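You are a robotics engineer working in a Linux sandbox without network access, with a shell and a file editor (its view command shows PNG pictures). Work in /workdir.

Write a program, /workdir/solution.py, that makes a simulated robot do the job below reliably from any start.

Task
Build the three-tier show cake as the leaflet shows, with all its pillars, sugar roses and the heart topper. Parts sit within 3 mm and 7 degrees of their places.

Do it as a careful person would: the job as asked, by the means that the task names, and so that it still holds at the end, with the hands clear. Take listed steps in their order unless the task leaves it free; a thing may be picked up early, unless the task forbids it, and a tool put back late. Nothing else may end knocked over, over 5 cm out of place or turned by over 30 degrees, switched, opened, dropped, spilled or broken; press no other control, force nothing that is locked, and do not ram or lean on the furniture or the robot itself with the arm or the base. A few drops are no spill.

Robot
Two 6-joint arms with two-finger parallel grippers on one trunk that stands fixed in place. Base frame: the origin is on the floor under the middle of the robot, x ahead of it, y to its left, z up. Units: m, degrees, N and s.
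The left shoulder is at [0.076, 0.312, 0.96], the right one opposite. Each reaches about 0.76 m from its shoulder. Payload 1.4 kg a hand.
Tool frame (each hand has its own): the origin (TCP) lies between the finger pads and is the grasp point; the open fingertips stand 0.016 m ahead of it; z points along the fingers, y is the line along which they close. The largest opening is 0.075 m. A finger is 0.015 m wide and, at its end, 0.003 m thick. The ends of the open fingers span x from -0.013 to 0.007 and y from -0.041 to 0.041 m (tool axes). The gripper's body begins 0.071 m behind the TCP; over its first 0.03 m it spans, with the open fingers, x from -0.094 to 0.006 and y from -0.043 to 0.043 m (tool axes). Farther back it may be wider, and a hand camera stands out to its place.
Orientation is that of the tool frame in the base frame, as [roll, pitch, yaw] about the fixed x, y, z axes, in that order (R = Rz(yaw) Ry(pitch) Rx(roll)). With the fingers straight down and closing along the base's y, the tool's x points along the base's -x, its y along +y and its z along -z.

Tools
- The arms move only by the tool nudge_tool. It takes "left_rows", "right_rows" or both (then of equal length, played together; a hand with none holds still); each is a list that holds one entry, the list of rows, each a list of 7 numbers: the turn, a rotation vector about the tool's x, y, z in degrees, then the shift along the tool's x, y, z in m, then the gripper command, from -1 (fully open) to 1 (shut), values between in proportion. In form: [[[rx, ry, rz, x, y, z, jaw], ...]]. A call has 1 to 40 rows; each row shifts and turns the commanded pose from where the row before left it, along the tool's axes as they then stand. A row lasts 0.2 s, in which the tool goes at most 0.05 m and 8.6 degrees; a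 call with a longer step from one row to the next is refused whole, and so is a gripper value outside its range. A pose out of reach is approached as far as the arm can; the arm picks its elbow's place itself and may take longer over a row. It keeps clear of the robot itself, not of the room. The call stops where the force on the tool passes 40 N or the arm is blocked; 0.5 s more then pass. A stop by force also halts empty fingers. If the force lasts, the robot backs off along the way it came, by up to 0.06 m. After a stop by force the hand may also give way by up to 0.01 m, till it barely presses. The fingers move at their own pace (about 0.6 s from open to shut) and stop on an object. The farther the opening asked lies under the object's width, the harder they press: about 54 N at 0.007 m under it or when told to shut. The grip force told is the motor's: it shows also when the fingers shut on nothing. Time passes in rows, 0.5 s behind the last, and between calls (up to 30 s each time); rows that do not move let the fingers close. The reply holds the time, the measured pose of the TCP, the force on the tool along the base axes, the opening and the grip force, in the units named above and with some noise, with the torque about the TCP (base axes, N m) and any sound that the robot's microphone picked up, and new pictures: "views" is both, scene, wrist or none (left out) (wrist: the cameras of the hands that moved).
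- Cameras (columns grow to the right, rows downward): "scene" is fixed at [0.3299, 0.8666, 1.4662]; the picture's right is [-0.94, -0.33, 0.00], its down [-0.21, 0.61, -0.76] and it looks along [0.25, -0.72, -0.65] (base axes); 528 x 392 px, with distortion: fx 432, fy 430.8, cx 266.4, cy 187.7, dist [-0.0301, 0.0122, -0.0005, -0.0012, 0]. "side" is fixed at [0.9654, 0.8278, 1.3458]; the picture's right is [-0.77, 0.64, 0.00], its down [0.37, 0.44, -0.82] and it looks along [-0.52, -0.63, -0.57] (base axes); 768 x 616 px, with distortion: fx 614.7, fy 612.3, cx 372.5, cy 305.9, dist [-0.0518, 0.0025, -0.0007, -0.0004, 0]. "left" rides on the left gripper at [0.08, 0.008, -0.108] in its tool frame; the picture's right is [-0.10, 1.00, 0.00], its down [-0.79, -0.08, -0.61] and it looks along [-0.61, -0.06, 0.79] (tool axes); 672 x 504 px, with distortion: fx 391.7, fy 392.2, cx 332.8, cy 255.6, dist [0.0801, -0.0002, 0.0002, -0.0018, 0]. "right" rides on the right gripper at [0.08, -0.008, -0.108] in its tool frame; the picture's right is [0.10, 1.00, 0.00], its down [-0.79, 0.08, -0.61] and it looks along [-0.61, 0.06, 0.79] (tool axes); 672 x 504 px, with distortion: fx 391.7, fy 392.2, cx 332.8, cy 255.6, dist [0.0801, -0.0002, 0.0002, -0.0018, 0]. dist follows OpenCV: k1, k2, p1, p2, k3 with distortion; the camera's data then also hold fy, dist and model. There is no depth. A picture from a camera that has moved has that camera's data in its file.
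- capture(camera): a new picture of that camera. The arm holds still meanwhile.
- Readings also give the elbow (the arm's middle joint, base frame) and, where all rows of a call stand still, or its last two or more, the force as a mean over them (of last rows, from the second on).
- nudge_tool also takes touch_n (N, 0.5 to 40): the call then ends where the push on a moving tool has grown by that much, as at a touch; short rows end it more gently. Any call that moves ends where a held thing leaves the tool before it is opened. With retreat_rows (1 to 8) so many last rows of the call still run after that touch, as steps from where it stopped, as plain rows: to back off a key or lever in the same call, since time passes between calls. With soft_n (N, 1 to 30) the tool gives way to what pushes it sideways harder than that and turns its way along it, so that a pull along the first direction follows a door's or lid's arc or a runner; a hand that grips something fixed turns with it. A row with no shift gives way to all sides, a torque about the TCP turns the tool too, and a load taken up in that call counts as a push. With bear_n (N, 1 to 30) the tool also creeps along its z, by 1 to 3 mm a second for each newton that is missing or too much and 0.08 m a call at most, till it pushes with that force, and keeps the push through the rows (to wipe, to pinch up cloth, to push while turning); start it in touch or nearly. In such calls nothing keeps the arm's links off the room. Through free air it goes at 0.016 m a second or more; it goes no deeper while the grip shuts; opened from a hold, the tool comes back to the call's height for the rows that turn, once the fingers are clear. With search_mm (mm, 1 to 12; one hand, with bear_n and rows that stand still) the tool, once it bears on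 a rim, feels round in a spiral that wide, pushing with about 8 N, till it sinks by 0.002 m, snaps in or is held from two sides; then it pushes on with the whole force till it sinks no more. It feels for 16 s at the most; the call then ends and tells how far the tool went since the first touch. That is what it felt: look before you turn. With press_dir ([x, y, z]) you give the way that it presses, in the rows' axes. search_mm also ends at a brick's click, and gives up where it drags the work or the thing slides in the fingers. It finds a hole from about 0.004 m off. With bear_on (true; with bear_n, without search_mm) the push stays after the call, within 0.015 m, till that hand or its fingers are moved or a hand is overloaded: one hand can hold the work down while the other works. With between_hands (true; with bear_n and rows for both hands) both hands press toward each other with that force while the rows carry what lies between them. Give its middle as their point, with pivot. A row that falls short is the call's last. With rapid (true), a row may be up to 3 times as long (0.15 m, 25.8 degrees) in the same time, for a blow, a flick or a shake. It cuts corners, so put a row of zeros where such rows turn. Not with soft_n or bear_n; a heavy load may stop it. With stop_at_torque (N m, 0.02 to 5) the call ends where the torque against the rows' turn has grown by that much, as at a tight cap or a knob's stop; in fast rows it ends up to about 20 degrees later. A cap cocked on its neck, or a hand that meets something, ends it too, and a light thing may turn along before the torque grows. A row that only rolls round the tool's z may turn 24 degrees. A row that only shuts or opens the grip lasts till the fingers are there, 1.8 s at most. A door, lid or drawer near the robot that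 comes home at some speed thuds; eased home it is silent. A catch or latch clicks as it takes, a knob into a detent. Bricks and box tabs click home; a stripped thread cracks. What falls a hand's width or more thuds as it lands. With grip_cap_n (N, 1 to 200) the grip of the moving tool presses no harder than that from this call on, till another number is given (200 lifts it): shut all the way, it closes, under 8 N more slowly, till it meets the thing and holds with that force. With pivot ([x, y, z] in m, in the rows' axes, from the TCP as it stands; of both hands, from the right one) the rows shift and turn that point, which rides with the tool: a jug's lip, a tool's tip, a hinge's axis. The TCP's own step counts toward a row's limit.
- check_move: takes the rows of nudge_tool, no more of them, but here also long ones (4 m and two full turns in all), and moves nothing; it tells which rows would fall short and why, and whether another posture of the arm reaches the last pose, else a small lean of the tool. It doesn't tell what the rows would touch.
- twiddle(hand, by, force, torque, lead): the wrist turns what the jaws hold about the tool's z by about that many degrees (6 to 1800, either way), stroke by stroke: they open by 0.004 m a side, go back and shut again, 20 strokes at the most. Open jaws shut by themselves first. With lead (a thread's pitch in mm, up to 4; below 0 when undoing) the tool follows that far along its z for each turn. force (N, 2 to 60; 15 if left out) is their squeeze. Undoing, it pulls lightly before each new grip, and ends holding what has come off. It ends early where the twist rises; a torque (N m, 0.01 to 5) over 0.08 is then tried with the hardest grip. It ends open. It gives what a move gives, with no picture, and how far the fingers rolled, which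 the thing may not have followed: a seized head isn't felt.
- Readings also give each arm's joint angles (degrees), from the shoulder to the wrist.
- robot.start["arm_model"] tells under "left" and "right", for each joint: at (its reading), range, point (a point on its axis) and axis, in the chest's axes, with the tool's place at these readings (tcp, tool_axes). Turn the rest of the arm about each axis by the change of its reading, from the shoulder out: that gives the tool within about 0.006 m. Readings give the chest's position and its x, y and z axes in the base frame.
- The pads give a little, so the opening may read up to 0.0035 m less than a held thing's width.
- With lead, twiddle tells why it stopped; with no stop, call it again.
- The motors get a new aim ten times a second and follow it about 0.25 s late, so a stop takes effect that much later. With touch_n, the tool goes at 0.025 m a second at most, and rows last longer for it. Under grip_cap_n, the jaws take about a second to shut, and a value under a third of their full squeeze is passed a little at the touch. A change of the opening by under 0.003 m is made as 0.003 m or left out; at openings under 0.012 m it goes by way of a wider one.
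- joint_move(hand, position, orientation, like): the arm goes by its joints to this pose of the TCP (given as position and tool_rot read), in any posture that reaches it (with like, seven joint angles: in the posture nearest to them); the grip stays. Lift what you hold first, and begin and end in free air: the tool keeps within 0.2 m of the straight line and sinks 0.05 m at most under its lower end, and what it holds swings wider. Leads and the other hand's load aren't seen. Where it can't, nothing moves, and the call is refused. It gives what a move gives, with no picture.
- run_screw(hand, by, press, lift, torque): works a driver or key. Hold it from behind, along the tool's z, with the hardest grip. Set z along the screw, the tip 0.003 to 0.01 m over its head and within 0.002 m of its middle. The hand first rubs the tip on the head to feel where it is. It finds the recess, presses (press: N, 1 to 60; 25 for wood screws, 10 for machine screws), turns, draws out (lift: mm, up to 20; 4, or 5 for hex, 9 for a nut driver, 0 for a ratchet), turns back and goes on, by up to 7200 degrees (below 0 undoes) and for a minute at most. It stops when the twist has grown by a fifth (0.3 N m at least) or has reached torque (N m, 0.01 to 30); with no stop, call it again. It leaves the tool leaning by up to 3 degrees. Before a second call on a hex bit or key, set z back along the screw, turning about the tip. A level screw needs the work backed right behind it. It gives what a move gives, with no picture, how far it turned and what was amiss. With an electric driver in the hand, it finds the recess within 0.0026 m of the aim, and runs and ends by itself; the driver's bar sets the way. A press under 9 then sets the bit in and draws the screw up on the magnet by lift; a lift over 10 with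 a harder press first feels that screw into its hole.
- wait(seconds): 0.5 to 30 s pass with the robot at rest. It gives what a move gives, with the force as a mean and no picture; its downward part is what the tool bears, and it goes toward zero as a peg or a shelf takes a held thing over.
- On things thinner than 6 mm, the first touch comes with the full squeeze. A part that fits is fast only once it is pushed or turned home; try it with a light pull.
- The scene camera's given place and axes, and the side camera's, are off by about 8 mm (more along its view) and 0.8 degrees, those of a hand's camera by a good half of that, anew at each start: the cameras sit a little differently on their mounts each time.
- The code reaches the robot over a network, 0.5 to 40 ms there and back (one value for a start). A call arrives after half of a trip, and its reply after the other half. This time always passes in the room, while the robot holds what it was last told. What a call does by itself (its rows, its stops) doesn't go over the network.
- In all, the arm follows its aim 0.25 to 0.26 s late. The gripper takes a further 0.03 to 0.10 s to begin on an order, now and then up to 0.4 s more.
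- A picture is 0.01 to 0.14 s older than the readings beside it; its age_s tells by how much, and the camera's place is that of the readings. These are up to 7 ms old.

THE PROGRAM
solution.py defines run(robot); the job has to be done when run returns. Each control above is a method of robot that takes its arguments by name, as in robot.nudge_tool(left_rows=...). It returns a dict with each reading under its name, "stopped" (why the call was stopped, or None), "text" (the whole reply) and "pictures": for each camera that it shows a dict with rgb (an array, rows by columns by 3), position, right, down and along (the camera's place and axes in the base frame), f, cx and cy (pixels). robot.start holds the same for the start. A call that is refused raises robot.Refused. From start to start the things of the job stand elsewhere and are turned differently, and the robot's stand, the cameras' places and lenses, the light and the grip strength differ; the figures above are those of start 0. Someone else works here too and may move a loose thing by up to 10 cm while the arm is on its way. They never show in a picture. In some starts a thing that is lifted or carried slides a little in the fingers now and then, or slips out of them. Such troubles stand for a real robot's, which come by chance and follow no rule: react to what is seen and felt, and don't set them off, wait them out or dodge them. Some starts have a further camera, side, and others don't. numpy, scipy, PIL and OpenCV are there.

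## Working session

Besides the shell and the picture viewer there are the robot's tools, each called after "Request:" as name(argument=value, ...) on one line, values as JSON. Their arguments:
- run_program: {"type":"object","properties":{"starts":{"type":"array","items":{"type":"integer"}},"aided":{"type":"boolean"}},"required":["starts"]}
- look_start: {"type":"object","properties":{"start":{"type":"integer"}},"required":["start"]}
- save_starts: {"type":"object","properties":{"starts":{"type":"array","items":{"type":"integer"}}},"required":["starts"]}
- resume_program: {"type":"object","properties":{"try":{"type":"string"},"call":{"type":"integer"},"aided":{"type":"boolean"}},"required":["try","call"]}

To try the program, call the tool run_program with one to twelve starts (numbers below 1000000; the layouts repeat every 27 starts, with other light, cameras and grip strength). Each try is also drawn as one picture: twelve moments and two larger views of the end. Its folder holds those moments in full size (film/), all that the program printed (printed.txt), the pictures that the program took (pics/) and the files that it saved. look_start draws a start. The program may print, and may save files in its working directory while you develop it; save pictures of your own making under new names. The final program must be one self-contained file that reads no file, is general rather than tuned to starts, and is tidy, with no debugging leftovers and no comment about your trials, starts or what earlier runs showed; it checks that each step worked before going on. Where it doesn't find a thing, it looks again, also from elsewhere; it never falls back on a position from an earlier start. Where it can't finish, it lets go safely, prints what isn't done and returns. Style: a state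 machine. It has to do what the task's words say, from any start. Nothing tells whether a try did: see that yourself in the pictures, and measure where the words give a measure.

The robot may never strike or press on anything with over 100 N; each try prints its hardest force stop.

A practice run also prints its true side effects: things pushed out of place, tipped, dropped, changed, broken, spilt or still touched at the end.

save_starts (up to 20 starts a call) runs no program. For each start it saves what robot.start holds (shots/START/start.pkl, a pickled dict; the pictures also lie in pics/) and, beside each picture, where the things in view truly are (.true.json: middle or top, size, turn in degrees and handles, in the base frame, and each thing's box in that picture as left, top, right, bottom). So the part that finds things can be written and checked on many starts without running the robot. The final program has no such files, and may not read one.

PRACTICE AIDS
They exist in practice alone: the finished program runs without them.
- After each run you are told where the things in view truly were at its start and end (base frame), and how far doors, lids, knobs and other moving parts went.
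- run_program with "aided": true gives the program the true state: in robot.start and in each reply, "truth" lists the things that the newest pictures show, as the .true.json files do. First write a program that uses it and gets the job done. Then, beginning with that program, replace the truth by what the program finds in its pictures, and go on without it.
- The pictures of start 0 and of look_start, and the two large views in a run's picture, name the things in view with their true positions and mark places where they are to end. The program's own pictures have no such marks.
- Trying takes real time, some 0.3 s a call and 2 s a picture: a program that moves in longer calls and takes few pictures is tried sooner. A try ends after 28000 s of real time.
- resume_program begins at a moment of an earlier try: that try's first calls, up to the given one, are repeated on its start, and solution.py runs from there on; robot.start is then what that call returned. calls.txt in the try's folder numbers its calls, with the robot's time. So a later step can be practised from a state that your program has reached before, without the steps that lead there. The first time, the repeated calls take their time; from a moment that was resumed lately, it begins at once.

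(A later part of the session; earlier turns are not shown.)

View /workdir/runs/012_start20/film.png

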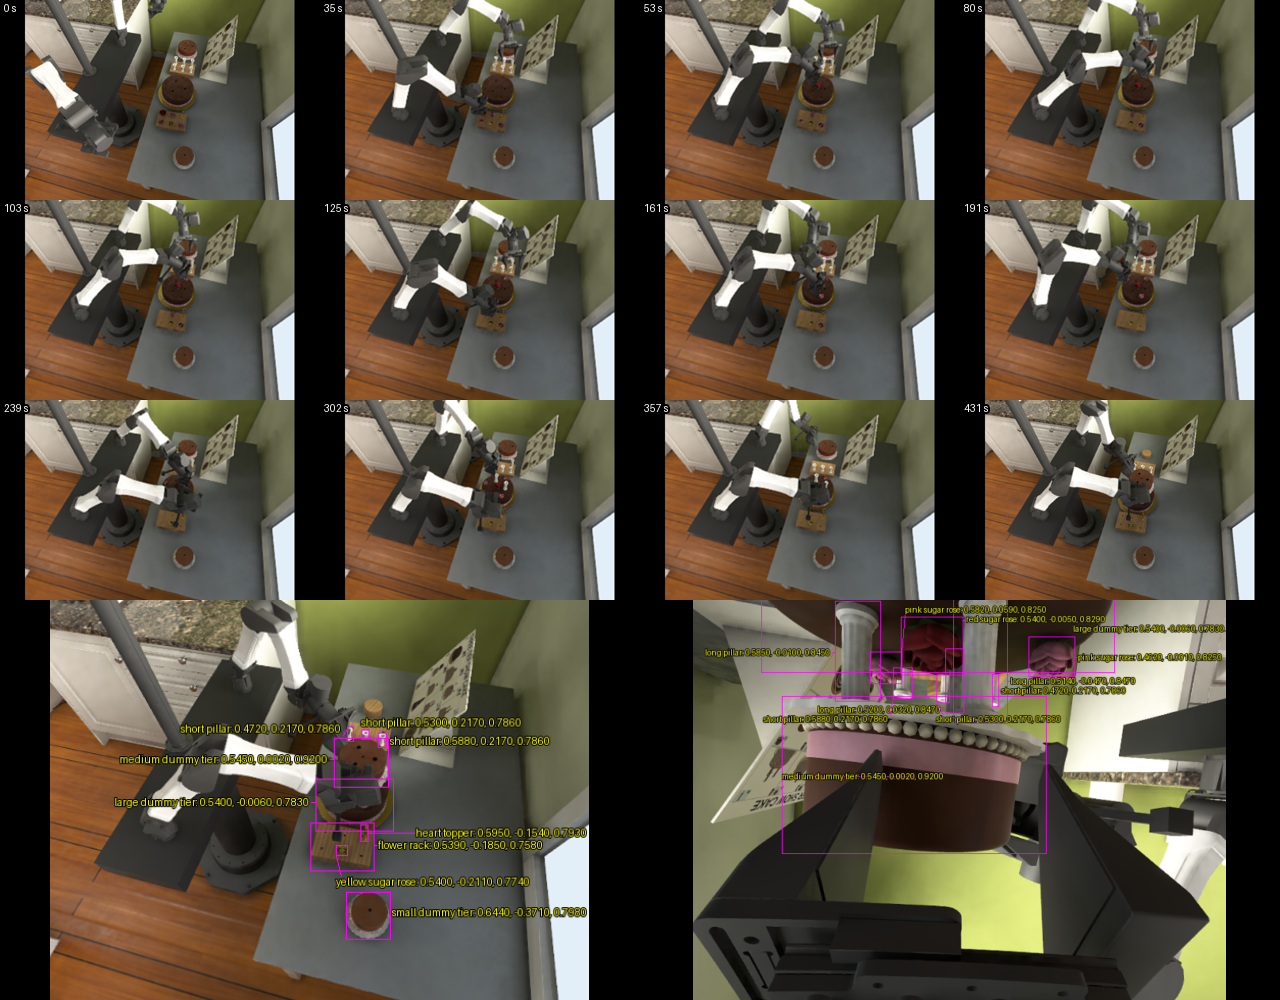

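```bash
cd /workdir && wc -l src/* && cat dev/build.sh && cat src/10_geometry.py src/20_shapes.py
```

```text
  177 src/10_geometry.py
  197 src/20_shapes.py
  135 src/25_parts.py
   95 src/30_picture.py
  124 src/40_belief.py
  179 src/50_sight.py
  141 src/55_things.py
  139 src/60_hand.py
  155 src/70_plan.py
  138 src/80_bench.py
  196 src/90_build.py
 1676 total
#!/bin/bash
# build.sh [extra files]: concatenates src into solution.py (drops the ~ marks of fitted numbers)
cd /workdir; cat src/*.py "$@" | sed -E 's/~(-?[0-9]+\.[0-9]+)/\1/g' > solution.py
import itertools

import cv2
import numpy as np
from scipy.sparse.csgraph import dijkstra
from scipy.spatial import ConvexHull
from scipy.spatial.transform import Rotation

MM = 0.001
DEG = np.pi / 180
UP = np.array([0.0, 0.0, 1.0])


# ---------------------------------------------------------------- geometry

def turn(vectors):
    """Rotation matrices of rotation vectors."""
    vectors = np.array(vectors, float)
    return Rotation.from_rotvec(vectors.reshape(-1, 3)).as_matrix().reshape(*vectors.shape, 3)


def turn_vector(rotation):
    return Rotation.from_matrix(rotation).as_rotvec()


def about_z(degrees):
    return turn(np.multiply.outer(degrees, UP * DEG))


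def frame(rotation=np.eye(3), position=(0.0, 0.0, 0.0)):
    pose = np.zeros(np.broadcast_shapes(np.shape(rotation)[:-2], np.shape(position)[:-1]) + (4, 4))
    pose[..., :3, :3], pose[..., :3, 3], pose[..., 3, 3] = rotation, position, 1
    return pose


def offset(x=0.0, y=0.0, z=0.0):
    return frame(position=(x, y, z))


def moved(pose, shift):
    return frame(pose[..., :3, :3], pose[..., :3, 3] + shift)


def rotate(rotation, vectors):
    return (rotation @ np.asarray(vectors)[..., None])[..., 0]


def inverse(pose):
    back = np.swapaxes(pose[..., :3, :3], -1, -2)
    return frame(back, -rotate(back, pose[..., :3, 3]))


def apply(pose, points):
    """Points moved by a pose; many poses each move all the points."""
    shift = pose[:3, 3] if pose.ndim == 2 else pose[..., None, :3, 3]
    return np.asarray(points) @ np.swapaxes(pose[..., :3, :3], -1, -2) + shift


def orthonormal(matrix):
    u, _, vt = np.linalg.svd(np.asarray(matrix, float))
    return u @ vt


def length(vectors):
    return np.linalg.norm(vectors, axis=-1)


def unit(vectors):
    return vectors / np.maximum(length(vectors), 1e-12)[..., None]


def angle_about(axis, first, last):
    """The turn about `axis` (radians) that brings one direction round to another."""
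    flat = (first * last).sum(-1) - (first * axis).sum(-1) * (last * axis).sum(-1)
    return np.arctan2((np.cross(first, last) * axis).sum(-1), flat)


def adjoint(pose):
    """Takes a twist (shift, turn) in a frame's own axes to one about the base's origin."""
    rotation = pose[:3, :3]
    return np.block([[rotation, np.cross(pose[:3, 3], rotation.T).T], [np.zeros((3, 3)), rotation]])


def yaw_of(pose):
    return np.arctan2(pose[1, 0] - pose[0, 1], pose[0, 0] + pose[1, 1]) / DEG


def lean_of(pose):
    return np.arccos(np.clip(pose[2, 2], -1, 1)) / DEG


def wrap(degrees, period=360.0):
    return (degrees + period / 2) % period - period / 2


def ring_of(radius, angles):
    return [(radius * np.cos(a * DEG), radius * np.sin(a * DEG)) for a in angles]


def combinations(*ranges):
    """One array for each range; together they list every combination."""
    return np.array(list(itertools.product(*ranges)), float).T


def tool_rotation(heading, tilt, roll=0.0):
    """Fingers that lean by `tilt` from straight down toward `heading`, rolled about themselves."""
    lean = turn(np.multiply.outer(tilt, [0, -DEG, 0]))
    return about_z(heading) @ lean @ np.diag([-1.0, 1.0, -1.0]) @ about_z(roll)


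def blend(first, last, shares):
    vector = turn_vector(first[:3, :3].T @ last[:3, :3])
    return frame(first[:3, :3] @ turn(np.multiply.outer(shares, vector)),
                 first[:3, 3] + np.multiply.outer(shares, last[:3, 3] - first[:3, 3]))


def apart(first, last):
    """Distance (m) and angle (degrees) between two poses."""
    return length(last[:3, 3] - first[:3, 3]), length(turn_vector(first[:3, :3].T @ last[:3, :3])) / DEG


class Chain:
    """Kinematics of an arm with an upright joint, three parallel ones, and two that meet in the wrist."""
    JOINTS = [0, 1, 3, 4, 5, 6]
    LEAST_BEND = 12 * DEG

    def __init__(self, start, side):
        model = start['arm_model'][side]
        chest = frame(orthonormal(np.array(start['chest axes']).T), start['chest position'])
        self.rest = np.radians(model['at'])[self.JOINTS]
        self.low, self.high = np.radians(model['range'])[self.JOINTS].T
        self.points = apply(chest, np.array(model['point'])[self.JOINTS])
        self.axes = unit(np.array(model['axis'])[self.JOINTS] @ chest[:3, :3].T)
        self.tool = chest @ frame(orthonormal(np.array(model['tool_axes']).T), model['tcp'])
        steps = np.linalg.lstsq(np.c_[self.axes[4], -self.axes[5]], self.points[5] - self.points[4], rcond=None)[0]
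        self.wrist = self.points[4] + steps[0] * self.axes[4]
        self.upper, self.fore = np.diff(self.points[1:4], axis=0)
        self.bent = angle_about(self.axes[1], self.upper, self.fore)
        self.low[2] = max(self.low[2], self.rest[2] - self.bent + self.LEAST_BEND)

    def links(self, angles):
        """How each link has moved from the posture at rest."""
        turns = turn((np.asarray(angles) - self.rest)[..., None] * self.axes)
        motions = frame(turns, self.points - rotate(turns, self.points))
        for i in range(1, 6):
            motions[..., i, :, :] = motions[..., i - 1, :, :] @ motions[..., i, :, :]
        return motions

    def forward(self, angles):
        return self.links(angles)[..., 5, :, :] @ self.tool

    def solve(self, goals):
        """Joint angles for poses of the tool, whatever their ranges; not a number where out of reach."""
        (foot, shoulder, _, hinge), (upright, normal, _, _, swing, roll) = self.points[:4], self.axes
        motion = goals @ inverse(self.tool)
        wrist = rotate(motion[..., :3, :3], self.wrist) + motion[..., :3, 3]
        first = angle_about(upright, self.wrist - foot, wrist - foot)
        back = turn(np.multiply.outer(-first, upright))
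        wrist, rotation = foot + rotate(back, wrist - foot), back @ motion[..., :3, :3]
        new_roll = rotate(rotation, roll)
        new_swing = unit(np.cross(normal, new_roll)) * np.sign(swing @ np.cross(normal, roll))
        pitch = angle_about(normal, swing, new_swing)
        pitched = turn(np.multiply.outer(pitch, normal))
        reach = wrist + rotate(pitched, hinge - self.wrist) - shoulder
        upper, fore, bent = self.upper, self.fore, self.bent
        cosine = (length(reach) ** 2 - upper @ upper - fore @ fore) / (2 * length(upper) * length(fore))
        third = np.sign(bent) * np.arccos(np.clip(cosine, -1, 1)) - bent
        second = angle_about(normal, upper + rotate(turn(np.multiply.outer(third, normal)), fore), reach)
        changes = np.stack([first, second, third, pitch - second - third,
                            angle_about(new_swing, rotate(pitched, roll), new_roll),
                            angle_about(new_roll, new_swing, rotate(rotation, swing))], -1)
        middle = (self.low + self.high) / 2
        return np.where(np.abs(cosine)[..., None] < 1, middle + wrap(self.rest + changes - middle, 2 * np.pi), np.nan)

    def leeway(self, angles):
        """How far (degrees) the joints stand from the nearest end of a range."""
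        return np.nan_to_num(np.minimum(angles - self.low, self.high - angles).min(-1) / DEG, nan=-180.0)


# ---------------------------------------------------------------- shapes

class Edges:
    """Points on the edges that a camera can see of a shape, with the material on either side."""
    FIELDS = ('points', 'along', 'outward', 'inner', 'outer', 'blur', 'label')

    def __init__(self, points, along, outward, inner, outer, blur, label):
        count = len(points)
        self.points, self.along, self.outward = points, along, outward
        self.inner, self.outer, self.blur, self.label = (
            np.broadcast_to(value, count) for value in (inner, outer, blur, label))

    def __getitem__(self, keep):
        return Edges(*(getattr(self, name)[keep] for name in self.FIELDS))

    def placed(self, pose):
        rotation = pose[:3, :3]
        return Edges(apply(pose, self.points), self.along @ rotation.T, self.outward @ rotation.T,
                     self.inner, self.outer, self.blur, self.label)

    @staticmethod
    def join(pieces):
        pieces = [Edges(*[np.zeros((0, 3))] * 3, '', '', 1.0, '')] + pieces
        return Edges(*(np.concatenate([getattr(piece, name) for piece in pieces]) for name in Edges.FIELDS))


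class Lathe:
    """A surface of revolution about a vertical axis.

    The profile lists (radius, height, material of the band that follows) in mm, with the solid to
    its left. `blur` tells how far the real outline strays from it, in mm.
    """

    def __init__(self, label, profile, centre=(0.0, 0.0), blur=0.0):
        self.label, self.blur, self.density = label, blur * MM, 2 if label == 'peg' else 1
        self.centre = np.array([*centre, 0.0])
        self.profile = np.array([row[:2] for row in profile]) * MM
        self.materials = [row[2] for row in profile[:-1]]
        self.slopes = unit(np.diff(self.profile, axis=0))
        self.normals = self.slopes[:, ::-1] * [1, -1]

    def edges(self, eye, spacing):
        eye = eye - self.centre
        pieces = [self.rim(i, eye, spacing) for i in range(1, len(self.materials))]
        pieces += [self.limbs(i, eye, spacing / self.density) for i in range(len(self.materials))]
        return [piece for piece in pieces if piece is not None]

    def rim(self, i, eye, spacing):
        """The parts of a corner of the profile that show as an outline or a change of colour."""
        (radius, height), below, above = self.profile[i], self.materials[i - 1], self.materials[i]
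        count = int(np.clip(2 * np.pi * radius / spacing, 14, 150))
        angle = np.arange(count) * 2 * np.pi / count
        radial = np.c_[np.cos(angle), np.sin(angle), np.zeros(count)]
        view = np.c_[radial @ eye - radius, np.full(count, eye[2] - height)]
        first, second = view @ self.normals[i - 1] > 0, view @ self.normals[i] > 0
        convex = self.slopes[i] @ self.normals[i - 1] < 0
        outline = (first != second) & convex
        border = first & second & (below != above)
        inner, outer = np.where(first, below, above), np.where(border, above, '')
        keep = (outline | border) & (inner != '') & ~(border & (outer == ''))
        if not keep.any():
            return None
        out = np.where(outline[:, None], self.normals[i - 1] + self.normals[i], self.slopes[i - 1] + self.slopes[i])
        away = np.where(first[:, None], self.slopes[i - 1], -self.slopes[i])
        out = unit(np.where(outline[:, None], unit(out) * 0.01 + away, out))
        return Edges(self.centre + radius * radial + height * UP, np.cross(UP, radial),
                     out[:, :1] * radial + out[:, 1:] * UP, inner, outer, self.blur, self.label)[keep]

    def limbs(self, i, eye, spacing):
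        """The two straight outlines of one band."""
        (radius, height), normal = self.profile[i], self.normals[i]
        width = length(self.profile[i + 1] - self.profile[i])
        count = int(width / spacing + 0.3)
        if normal[0] < 0.3 or not count or not self.materials[i]:
            return None
        cosine = (radius - (eye[2] - height) * normal[1] / normal[0]) / max(np.hypot(*eye[:2]), 1e-6)
        if abs(cosine) > 0.95:
            return None
        angle = np.arctan2(eye[1], eye[0]) + np.repeat([-1, 1], count) * np.arccos(cosine)
        radial = np.c_[np.cos(angle), np.sin(angle), np.zeros(2 * count)]
        spots = self.profile[i] + np.tile((np.arange(count) + 0.5) / count, 2)[:, None] * width * self.slopes[i]
        return Edges(self.centre + spots[:, :1] * radial + spots[:, 1:] * UP,
                     self.slopes[i, 0] * radial + self.slopes[i, 1] * UP, normal[0] * radial + normal[1] * UP,
                     self.materials[i], '', self.blur, self.label)


class Hole:
    """A chamfered hole in a level face: the radii of its mouth and bore and the chamfer's depth, in mm."""

    def __init__(self, label, centre, height, size, material):
        self.label, self.material = label, material
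        self.centre = np.array([*centre, height * MM])
        self.mouth, self.bore, self.depth = np.array(size) * MM

    def edges(self, eye, spacing):
        eye = eye - self.centre
        if eye[2] < 0.08 * np.linalg.norm(eye):
            return []
        pieces = []
        for radius, depth in ((self.mouth, 0.0), (self.bore, self.depth)):
            count = int(np.clip(3 * np.pi * radius / spacing, 8, 24))
            radial = np.c_[ring_of(1.0, np.arange(count) * 360 / count), np.zeros(count)]
            points = radius * radial - depth * UP
            exits = points + (eye - points) * depth / (eye[2] + depth)
            shows = np.linalg.norm(exits, axis=1) < self.mouth + (-0.3 * MM if depth else MM)
            pieces.append(Edges(points + self.centre, np.cross(UP, radial), -radial, self.material, 'dark', 0.0, self.label)[shows])
        return pieces


def spaced(corners, spacing):
    """Evenly spaced points along a line through the corners, and its direction at each."""
    steps = np.diff(corners, axis=0)
    marks = np.r_[0, np.cumsum(np.linalg.norm(steps, axis=1))]
    count = max(2, int(marks[-1] / spacing))
    spots = (np.arange(count) + 0.5) / count * marks[-1]
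    index = np.searchsorted(marks, spots) - 1
    along = unit(steps)[index]
    return corners[index] + along * (spots - marks[index])[:, None], along


class Wire:
    """An outline given by its corners (mm) and the direction that leads off the solid."""

    def __init__(self, label, corners, outward, material):
        self.label, self.corners, self.material = label, np.array(corners) * MM, material
        self.outward = np.array(outward, float)

    def edges(self, eye, spacing):
        points, along = spaced(self.corners, spacing)
        return [Edges(points, along, np.broadcast_to(self.outward, points.shape), self.material, '', 0.0, self.label)]


class Slab:
    """A flat outline (mm, counter-clockwise) in the xy plane of `pose`, drawn out along its z."""

    def __init__(self, label, outline, thickness, material, pose=np.eye(4), blur=0.0):
        self.label, self.material, self.pose, self.blur = label, material, pose, blur * MM
        self.corners = np.c_[np.array(outline + outline[:1]) * MM, np.zeros(len(outline) + 1)]
        self.thickness = thickness * MM

    def edges(self, eye, spacing):
        eye = apply(inverse(self.pose), eye)
        points, along = spaced(self.corners, spacing)
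        outward = np.cross(along, UP)
        wall = ((eye - points) * outward).sum(1) > 0
        pieces = []
        for height, sign in ((0.0, -1), (self.thickness, 1)):
            face = (eye[2] - height) * sign > 0
            away = np.where(wall[:, None], sign * UP, outward)
            piece = Edges(points + height * UP, along, away, self.material, '', self.blur, self.label)
            pieces.append(piece[wall != face].placed(self.pose))
        return pieces


class Hull:
    """A convex solid (corners in mm) that hides what lies behind it and that the arms keep clear of."""

    def __init__(self, corners):
        hull = ConvexHull(np.array(corners) * MM)
        self.corners = hull.points[hull.vertices]
        self.planes = np.unique(hull.equations.round(6), axis=0)
        self.middle = (self.corners.min(0) + self.corners.max(0)) / 2
        self.radius = length(self.corners - self.middle).max()

    @staticmethod
    def drum(radius, low, high, centre=(0.0, 0.0)):
        sides = ring_of(radius, np.arange(0, 360, 15 if radius > 20 else 45))
        return Hull([(x + centre[0] / MM, y + centre[1] / MM, z) for x, y in sides for z in (low, high)])

    @staticmethod
    def box(*spans):
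        return Hull(list(itertools.product(*spans)))

    def distance(self, points):
        return (points @ self.planes[:, :3].T + self.planes[:, 3]).max(-1)

    def hides(self, eye, points, grow):
        """Whether the solid, grown by `grow`, lies between the eye and each point."""
        height = self.planes[:, :3] @ eye + self.planes[:, 3] - grow
        rate = (points - eye) @ self.planes[:, :3].T
        crossing = -height / np.where(np.abs(rate) < 1e-12, 1e-12, rate)
        enter = np.where(rate < 0, crossing, 0).max(1)
        return enter < np.minimum(np.where(rate >= 0, crossing, 1).min(1), 1)


class Shape:
    def __init__(self, surfaces, hulls):
        self.surfaces, self.hulls = surfaces, hulls

    def edges(self, eye, spacing):
        edges = Edges.join([piece for surface in self.surfaces for piece in surface.edges(eye, spacing)])
        hidden = np.zeros(len(edges.points), bool)
        for hull in self.hulls:
            hidden |= hull.hides(eye, edges.points + 4 * MM * unit(eye - edges.points), -0.8 * MM)
        return edges[~hidden]
```

```bash
cd /workdir && cat src/25_parts.py src/30_picture.py src/40_belief.py
```

```text
# ---------------------------------------------------------------- the kit (mm)

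SMALL_HOLE, BIG_HOLE, SOCKET = (4.5, 2.6, 1.9), (7.1, 5.1, 1.9), (7.3, 4.2, 3.2)
LARGE_HEIGHT, MEDIUM_HEIGHT, SMALL_HEIGHT, RACK_HEIGHT, RISER_HEIGHT = 87.0, 66.0, 56.0, 36.0, 36.0
LONG_PILLAR, SHORT_PILLAR = 62.0, 46.0
MEDIUM_SIZE, SMALL_SIZE = (~81.2, ~68.0, MEDIUM_HEIGHT), (~56.5, ~44.6, SMALL_HEIGHT)
CENTRE = (0.0, 0.0)
LONG_PILLAR_SPOTS = ring_of(~46.1 * MM, (0, 120, -120))
SHORT_PILLAR_SPOTS = ring_of(~33.9 * MM, (0, 120, -120))
ROSE_SPOTS = ring_of(~78.1 * MM, (60, -60, 180))
RACK_SPOTS = [(x * MM, y * MM) for x in (-58, 0, 58) for y in (28, -28)]


def icing(radius, base, top):
    """Profile of a cake with its ribbon."""
    round_edge = [(radius - ~6.6 * (1 - np.cos(a)), top - ~4.2 * (1 - np.sin(a)), 'cake') for a in np.linspace(0, np.pi / 2, 5)]
    return [(radius + 0.6, base + 4, 'cake'), (radius + 0.6, base + ~6.7, 'pink'), (radius + 0.6, base + ~20.9, 'cake'), *round_edge, (0, top, '')]


def cake_hull(radius, base, top):
    return Hull([(x, y, z) for r, z in ((radius, base), (radius, top - 4), (radius - 4, top))
                 for x, y in ring_of(r, range(0, 360, 15))])


def large_shape():
    board, radius = ~12.9, ~99.6
    drum = [(0, 0, ''), (~124.2, 0, 'gold'), (~124.6, board - 1.5, 'gold'), (~123.3, board, 'gold'), (0, board, '')]
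    surfaces = [Lathe('board', drum), Lathe('cake', icing(radius, board, LARGE_HEIGHT))]
    surfaces += [Hole('hole', spot, LARGE_HEIGHT, SMALL_HOLE, 'cake') for spot in [CENTRE] + ROSE_SPOTS]
    surfaces += [Hole('hole', spot, LARGE_HEIGHT, BIG_HOLE, 'cake') for spot in LONG_PILLAR_SPOTS]
    return Shape(surfaces, [Hull.drum(125, 0, board), cake_hull(radius, board, LARGE_HEIGHT)])


def tier_shape(plate, radius, height, peg_spots, hole_spots):
    """A tier on its plate, with the pegs under it; heights count from the plate's underside."""
    thick = ~5.2
    peg = [(0, -11, 'white'), (~1.4, -11, 'white'), (~4.1, ~-9.7, 'white'), (~3.9, 0, '')]
    surfaces = [Lathe('plate', [(0, 0, 'white'), (plate, 0, 'white'), (plate, thick, 'white'), (0, thick, '')], blur=1.0),
                Lathe('cake', icing(radius, thick, height)), Hole('hole', CENTRE, height, SMALL_HOLE, 'cake')]
    surfaces += [Hole('hole', spot, height, BIG_HOLE, 'cake') for spot in hole_spots]
    surfaces += [Lathe('peg', peg, spot) for spot in peg_spots]
    return Shape(surfaces, [Hull.drum(plate + 1, 0, thick), cake_hull(radius, thick, height)])


def riser_shape():
    return Shape([], [Hull.drum(26, 0, RISER_HEIGHT)])


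def rack_shape(hole, empty):
    x, y = ~84.5, ~53.7
    outline = [(-x, -y), (x, -y), (x, y), (-x, y)]
    surfaces = [Slab('rack', outline, RACK_HEIGHT, 'wood')]
    surfaces += [Hole('hole', spot, RACK_HEIGHT, hole, 'wood') for spot in empty]
    return Shape(surfaces, [Hull.box((-x, x), (-y, y), (0, RACK_HEIGHT))])


def pillar_shape(height, loose):
    """Heights count from the flange that it stands on; the peg shows only while it is loose."""
    flange, shaft, peg = ~11.8, ~8.6, ~5.0
    rows = [(0, 0), (flange, 0), (flange, ~3.6), (~10.5, ~5.6), (shaft, ~9.8), (~8.3, height - ~8.7),
            (flange, height - ~3.3), (flange, height), (0, height)]
    surfaces = [Lathe('body', [(*row, 'white') for row in rows]), Hole('socket', CENTRE, height, SOCKET, 'white')]
    if loose:
        surfaces.append(Lathe('peg', [(*row, 'white') for row in ((0, -26), (~3.0, -26), (peg, ~-22.5), (peg, 0))]))
    return Shape(surfaces, [Hull.drum(flange, 0, 3.5), Hull.drum(shaft, 0, height), Hull.drum(flange, height - 4, height)])


def pin(material):
    return Lathe('peg', [(*row, material) for row in ((0, -22), (~0.8, -22), (~2.1, ~-19.0), (~2.1, 0))])


def rose_shape(colour, width, loose):
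    rows = width / 26 * np.array([(0, 2.5), (~8.0, ~2.8), (~12.1, ~5.9), (~13.5, ~13.2), (~12.4, ~15.4), (~4.6, ~19.4), (0, 18.5)])
    surfaces = [Lathe('bloom', [(*row, colour) for row in rows], blur=width / 26)] + [pin('white')] * loose
    bloom = Hull([(x, y, z) for r, z in rows[1:-1] for x, y in ring_of(r, range(0, 360, 45))])
    return Shape(surfaces, [bloom, Hull.drum(0.42 * width, -1.5, 1.5)])


def heart_shape(loose):
    """The heart stands in the plane x = 0."""
    t = np.linspace(2 * np.pi, 0, 40, endpoint=False)
    outline = list(zip(~23.6 * np.sin(t) ** 3,
                       ~37.4 + ~1.48 * (13 * np.cos(t) - 5 * np.cos(2 * t) - 2 * np.cos(3 * t) - np.cos(4 * t))))
    thick = ~5.4
    upright = frame(np.array([[0, 0, 1.0], [1, 0, 0], [0, 1, 0]]), (-thick / 2 * MM, 0, 0))
    foot = [(*row, 'gold') for row in ((0, 0), (~8.8, 0), (~8.8, ~1.6), (~2.4, ~3.7), (~2.6, 14))]
    surfaces = [Slab('heart', outline, thick, 'gold', upright), Lathe('foot', foot)] + [pin('gold')] * loose
    plate = Hull([(x, y, z) for y, z in outline for x in (-thick / 2, thick / 2)])
    return Shape(surfaces, [plate, Hull.drum(9, 0, 3)])


def finger_shape(side, barred):
    """A finger whose pad lies in the plane y = 0 and whose back faces `side` (1 or -1) along y."""
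    back = [(~5.6, ~3.4, ~12.0), (~5.9, ~7.5, ~-12.1), (~5.8, ~23.6, ~-50.3), (~3.1, ~25.6, ~-61.5)]
    far = [(~-5.2, ~-0.0, ~14.4), (~-18.1, ~0.1, ~1.2), (~-48.7, ~2.2, ~-32.7)]
    flip = np.array([1.0, side, 1.0])
    surfaces = [Wire('back', back[:3 + barred] * flip, (0, side, 0.3), 'finger'), Wire('far', far * flip, (-1, -side, 1), 'finger'),
                Wire('tip', [(6, 0.7, ~14.3), (6, 2.5, ~14.7)] * flip, (0, 0, 1), 'finger')]
    if barred:
        surfaces.append(Wire('bar', [(7, -20, ~-64.5), (7, -3, ~-64.5)] * flip, (0, 0, 1), 'finger'))
    waist = [(7, 0, -12), (7, 7.5, -12), (-30, 0, -12), (-30, 7.5, -12)]
    blade = Hull((waist + [(6, 0, 15.5), (6, 3, 15.5), (-6, 0, 15.5), (-6, 3, 15.5)]) * flip)
    root = Hull((waist + [(7, 24, -50), (7, 27, -65), (7, 27, -80), (7, 2, -80), (-64, 2, -50), (-64, 22, -50),
                          (-94, 2, -70), (-94, 22, -70), (-94, 2, -80), (-94, 22, -80)]) * flip)
    return Shape(surfaces, [blade, root])


def palm_shape():
    """The gripper's body and its motor."""
    motor = [(x - 44, y, z) for x, y in ring_of(33, range(0, 360, 45)) for z in (-101, -215)]
    return Shape([], [Hull.box((-94, 7), (-46, 46), (-101, -71)), Hull(motor)])


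def camera_shape(place):
    """A hand's camera on its bracket."""
    around = np.array(list(itertools.product((-1, 1), repeat=3)))
    return Shape([], [Hull(place / MM + (6, 0, -8) + 15 * around),
                      Hull([*(place / MM + 6 * around), *((-20, 0, -135) + 6 * around)])])


def finger_balls():
    """Rows of x, y, z, radius and wanted clearance for a finger whose back faces +y."""
    levels = ((15.5, -6, 0, 3, 2.5), (2, -18, 0, 5, 3), (-12, -30, 0, 7.5, 3), (-31, -47, 1, 16, 3),
              (-50, -64, 2, 24, 3), (-68, -94, 2, 26, 3))
    return np.array([(x, y, z, 0, need) for z, far, pad, back, need in levels
                     for x in np.linspace(far, 6.5, 2 + int(-far / 17)) for y in (pad, back)]) * MM


def palm_balls(camera):
    rows = [(x, y, z, 0, 7) for x in (7, -27, -60, -94) for y in (-43, -14, 14, 43) for z in (-71, -101)]
    rows += [(-44, 0, z, 34, 10) for z in (-120, -155, -190)]
    rows += [(*(camera / MM + (6, 0, -8)), 18, 7), (55, camera[1] / MM, -122, 8, 7), (25, 0, -128, 8, 7)]
    return np.array(rows) * MM


# ---------------------------------------------------------------- pictures

def smooth_step(value, low, high):
    return np.clip((value - low) / (high - low), 0, 1)


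def lookup(image, pixels):
    """Interpolated values of an image at an array of (column, row) pairs."""
    flat = np.asarray(pixels, np.float32).reshape(-1, 2)
    padded = np.zeros((-(-max(len(flat), 1) // 1024) * 1024, 2), np.float32)
    padded[:len(flat)] = flat
    values = cv2.remap(image, padded.reshape(-1, 1024, 2), None, cv2.INTER_LINEAR, borderMode=cv2.BORDER_REPLICATE)
    return values.reshape(len(padded), -1)[:len(flat)].reshape(pixels.shape[:-1] + image.shape[2:])


class Picture:
    """One camera picture: its lens, and its colours as brightness, redness and yellowness."""

    def __init__(self, data):
        self.rgb = np.asarray(data['rgb'])
        self.read_pose = frame(orthonormal(np.array([data['right'], data['down'], data['along']]).T), data['position'])
        self.focal = np.array([data['f'], data.get('fy', data['f'])])
        self.middle = np.array([data['cx'], data['cy']])
        self.lens = np.array(data.get('dist', np.zeros(5)), float)
        self.size = np.array(self.rgb.shape[1::-1])
        rgb = cv2.GaussianBlur(self.rgb.astype(np.float32), (0, 0), 0.7)
        rgb *= self.white_balance(rgb)
        red, green, blue = np.moveaxis(np.log(rgb + 8), 2, 0)
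        self.bright, self.red, self.yellow = (red + green + blue) / 3, red - green, green - blue
        root = np.sqrt(rgb + 8)
        self.tone = np.dstack([root.mean(2), 1.5 * (root[..., 0] - root[..., 1]), root[..., 1] - root[..., 2]])
        self.maps = {}

    @staticmethod
    def white_balance(rgb):
        """Gains that make the picture's commonest nearly grey colour neutral."""
        pixels = rgb[::4, ::4].reshape(-1, 3)
        tints = -np.diff(np.log(pixels[(pixels.min(1) > 40) & (pixels.max(1) < 245)]), axis=1)
        tint = np.zeros(2)
        for reach in (0.15, 0.1, 0.07):
            near = np.abs(tints - tint).max(1) < reach
            if near.sum() > 200:
                tint = np.median(tints[near], axis=0)
        return np.exp([-tint[0], 0, tint[1]]).astype(np.float32)

    def project(self, local):
        """Pixels of points given in the camera's axes."""
        depth = np.maximum(local[..., 2], 0.01)
        x, y = np.clip(local[..., 0] / depth, -2, 2), np.clip(local[..., 1] / depth, -2, 2)
        k1, k2, p1, p2, k3 = self.lens
        r2 = x * x + y * y
        gain = 1 + r2 * (k1 + r2 * (k2 + r2 * k3))
        bent = np.stack([x * gain + 2 * p1 * x * y + p2 * (r2 + 2 * x * x),
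                         y * gain + 2 * p2 * x * y + p1 * (r2 + 2 * y * y)], -1)
        return bent * self.focal + self.middle

    def rays(self, pixels):
        """Directions of pixels in the camera's axes."""
        matrix = np.array([[self.focal[0], 0, self.middle[0]], [0, self.focal[1], self.middle[1]], [0, 0, 1]])
        flat = cv2.undistortPoints(np.array(pixels, float).reshape(-1, 1, 2), matrix, self.lens)[:, 0]
        return unit(np.c_[flat, np.ones(len(flat))])

    def holds(self, pixels, margin=4):
        return ((pixels > margin) & (pixels < self.size - 1 - margin)).all(-1)

    def likeness(self, material):
        """How much each pixel looks like a material, from 0 to 1."""
        if material not in self.maps:
            self.maps[material] = self.classify(material).astype(np.float32)
        return self.maps[material]

    def classify(self, material):
        bright, red, yellow = self.bright, self.red, self.yellow
        if material == 'cake':
            return (smooth_step(red, 0.06, 0.22) * smooth_step(yellow, -0.12, -0.02) * smooth_step(red, 1.1, 0.8)
                    * smooth_step(red - 0.55 * yellow, 0.03, 0.17))
        if material == 'pink':
            return smooth_step(red, 0.12, 0.28) * smooth_step(yellow, 0.1, -0.03) * smooth_step(red, 1.1, 0.8)
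        if material == 'red':
            return smooth_step(red, 0.6, 1.0) * smooth_step(yellow, 0.35, 0.1)
        if material == 'yellow':
            return smooth_step(yellow, 0.45, 0.8) * smooth_step(red - 0.2 * yellow, 0.2, 0.05)
        if material == 'gold':
            return smooth_step(yellow, 0.2, 0.9) * smooth_step(red, -0.06, 0.04)
        if material == 'wood':
            return (smooth_step(red, 0.06, 0.16) * smooth_step(yellow - red, -0.05, 0.05)
                    * smooth_step(yellow, 1.0, 0.7) * smooth_step(red, 0.6, 0.45))
        if material == 'dark':
            return smooth_step(cv2.medianBlur(np.uint8(bright * 40), 25) / 40 - bright, 0.05, 0.8)
        grey = smooth_step(np.hypot(red, 0.6 * (yellow - 0.03)), 0.22, 0.1)
        if material == 'white':
            return grey * (0.5 + 0.5 * smooth_step(bright - cv2.blur(bright, (61, 61)), -0.1, 0.4))
        return grey * (0.5 + 0.5 * smooth_step(bright, 5.0, 3.8))


# ---------------------------------------------------------------- what is where

def spread(shift=(0, 0, 0), angle=(0, 0, 0)):
    """Standard deviations of a pose, from mm and degrees."""
    return np.r_[np.broadcast_to(shift, 3) * MM, np.broadcast_to(angle, 3) * DEG]


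class Belief:
    """One Gaussian over the errors of all frames: joints, camera mounts and things."""

    def __init__(self):
        self.frames, self.covariance = [], np.zeros((0, 0))

    def add(self, owner, deviations):
        size = len(self.covariance)
        self.covariance = np.pad(self.covariance, (0, len(deviations)))
        slot = np.arange(size, size + len(deviations))
        self.covariance[slot, slot] = np.square(deviations)
        self.frames.append(owner)
        return slot

    def loosen(self, slot, root):
        self.covariance[np.ix_(slot, slot)] += root @ root.T

    def forget(self, slot, deviations, keep=0.0):
        self.covariance[slot, :] *= keep
        self.covariance[:, slot] *= keep
        self.loosen(slot, np.diag(np.sqrt(1 - keep ** 2) * deviations))

    def correct(self, change):
        for owner in self.frames:
            owner.correct(change)

    def snapshot(self):
        return self.covariance.copy(), [owner.value.copy() for owner in self.frames]

    def restore(self, snapshot):
        self.covariance = snapshot[0].copy()
        for owner, value in zip(self.frames, snapshot[1]):
            owner.value = value.copy()

    def root(self):
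        """A matrix that takes unit normal noise to errors."""
        values, vectors = np.linalg.eigh(self.covariance)
        keep = values > 1e-14
        return vectors[:, keep] * np.sqrt(values[keep])


class Solid:
    """A shape that rides on a frame (or on the base); what lies within `halo` of it counts as hidden."""

    def __init__(self, parent, local, shape, halo=0.0):
        self.parent, self.value, self.shape, self.halo = parent, np.array(local), shape, halo

    @property
    def pose(self):
        return self.parent.pose @ self.value if self.parent else self.value

    def slope(self):
        return self.parent.slope()

    def rides_on(self, other):
        return self is other or isinstance(self.parent, Solid) and self.parent.rides_on(other)


class Body(Solid):
    """A solid, or a bare frame, whose place on its parent is in doubt."""

    def __init__(self, belief, name, parent, local, deviations, shape=None):
        super().__init__(parent, local, shape)
        self.belief, self.name = belief, name
        self.slot = belief.add(self, deviations)

    def attach(self, parent, local, deviations):
        self.parent, self.value = parent, np.array(local)
        self.belief.forget(self.slot, deviations)

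    def loosen(self, deviations):
        """Adds doubt: along its parent's axes if it has a parent, else along its own."""
        self.belief.loosen(self.slot, (adjoint(inverse(self.value)) if self.parent else np.eye(6)) * deviations)

    def correct(self, change):
        twist = change[self.slot]
        if twist.any():
            self.value = self.value @ frame(turn(twist[3:]), twist[:3])

    def slope(self):
        """The twist of this frame for each error of the belief."""
        slope = self.parent.slope() if self.parent else np.zeros((6, len(self.belief.covariance)))
        slope[:, self.slot] += adjoint(self.pose)
        return slope


class Joints:
    """The tool's frame as the errors of an arm's foot and of its joint readings place it."""

    def __init__(self, belief, chain):
        self.chain, self.angles = chain, chain.rest
        self.foot = Body(belief, 'foot', None, offset(*chain.points[0]), spread(4, 0.5))
        self.value = np.zeros(6)
        self.slot = belief.add(self, np.radians([0.8, 0.7, 0.8, 2.2, 1.3, 3.0]))

    @property
    def stand(self):
        return self.foot.pose @ offset(*-self.chain.points[0])

    def links(self, angles):
        return self.stand @ self.chain.links(angles + self.value)

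    @property
    def pose(self):
        return self.links(self.angles)[5] @ self.chain.tool

    def correct(self, change):
        self.value = self.value + change[self.slot]

    def slope(self):
        links, slope = self.links(self.angles), self.foot.slope()
        axes = rotate(links[:, :3, :3], self.chain.axes)
        points = rotate(links[:, :3, :3], self.chain.points) + links[:, :3, 3]
        slope[:, self.slot] += np.c_[np.cross(points, axes), axes].T
        return slope
```

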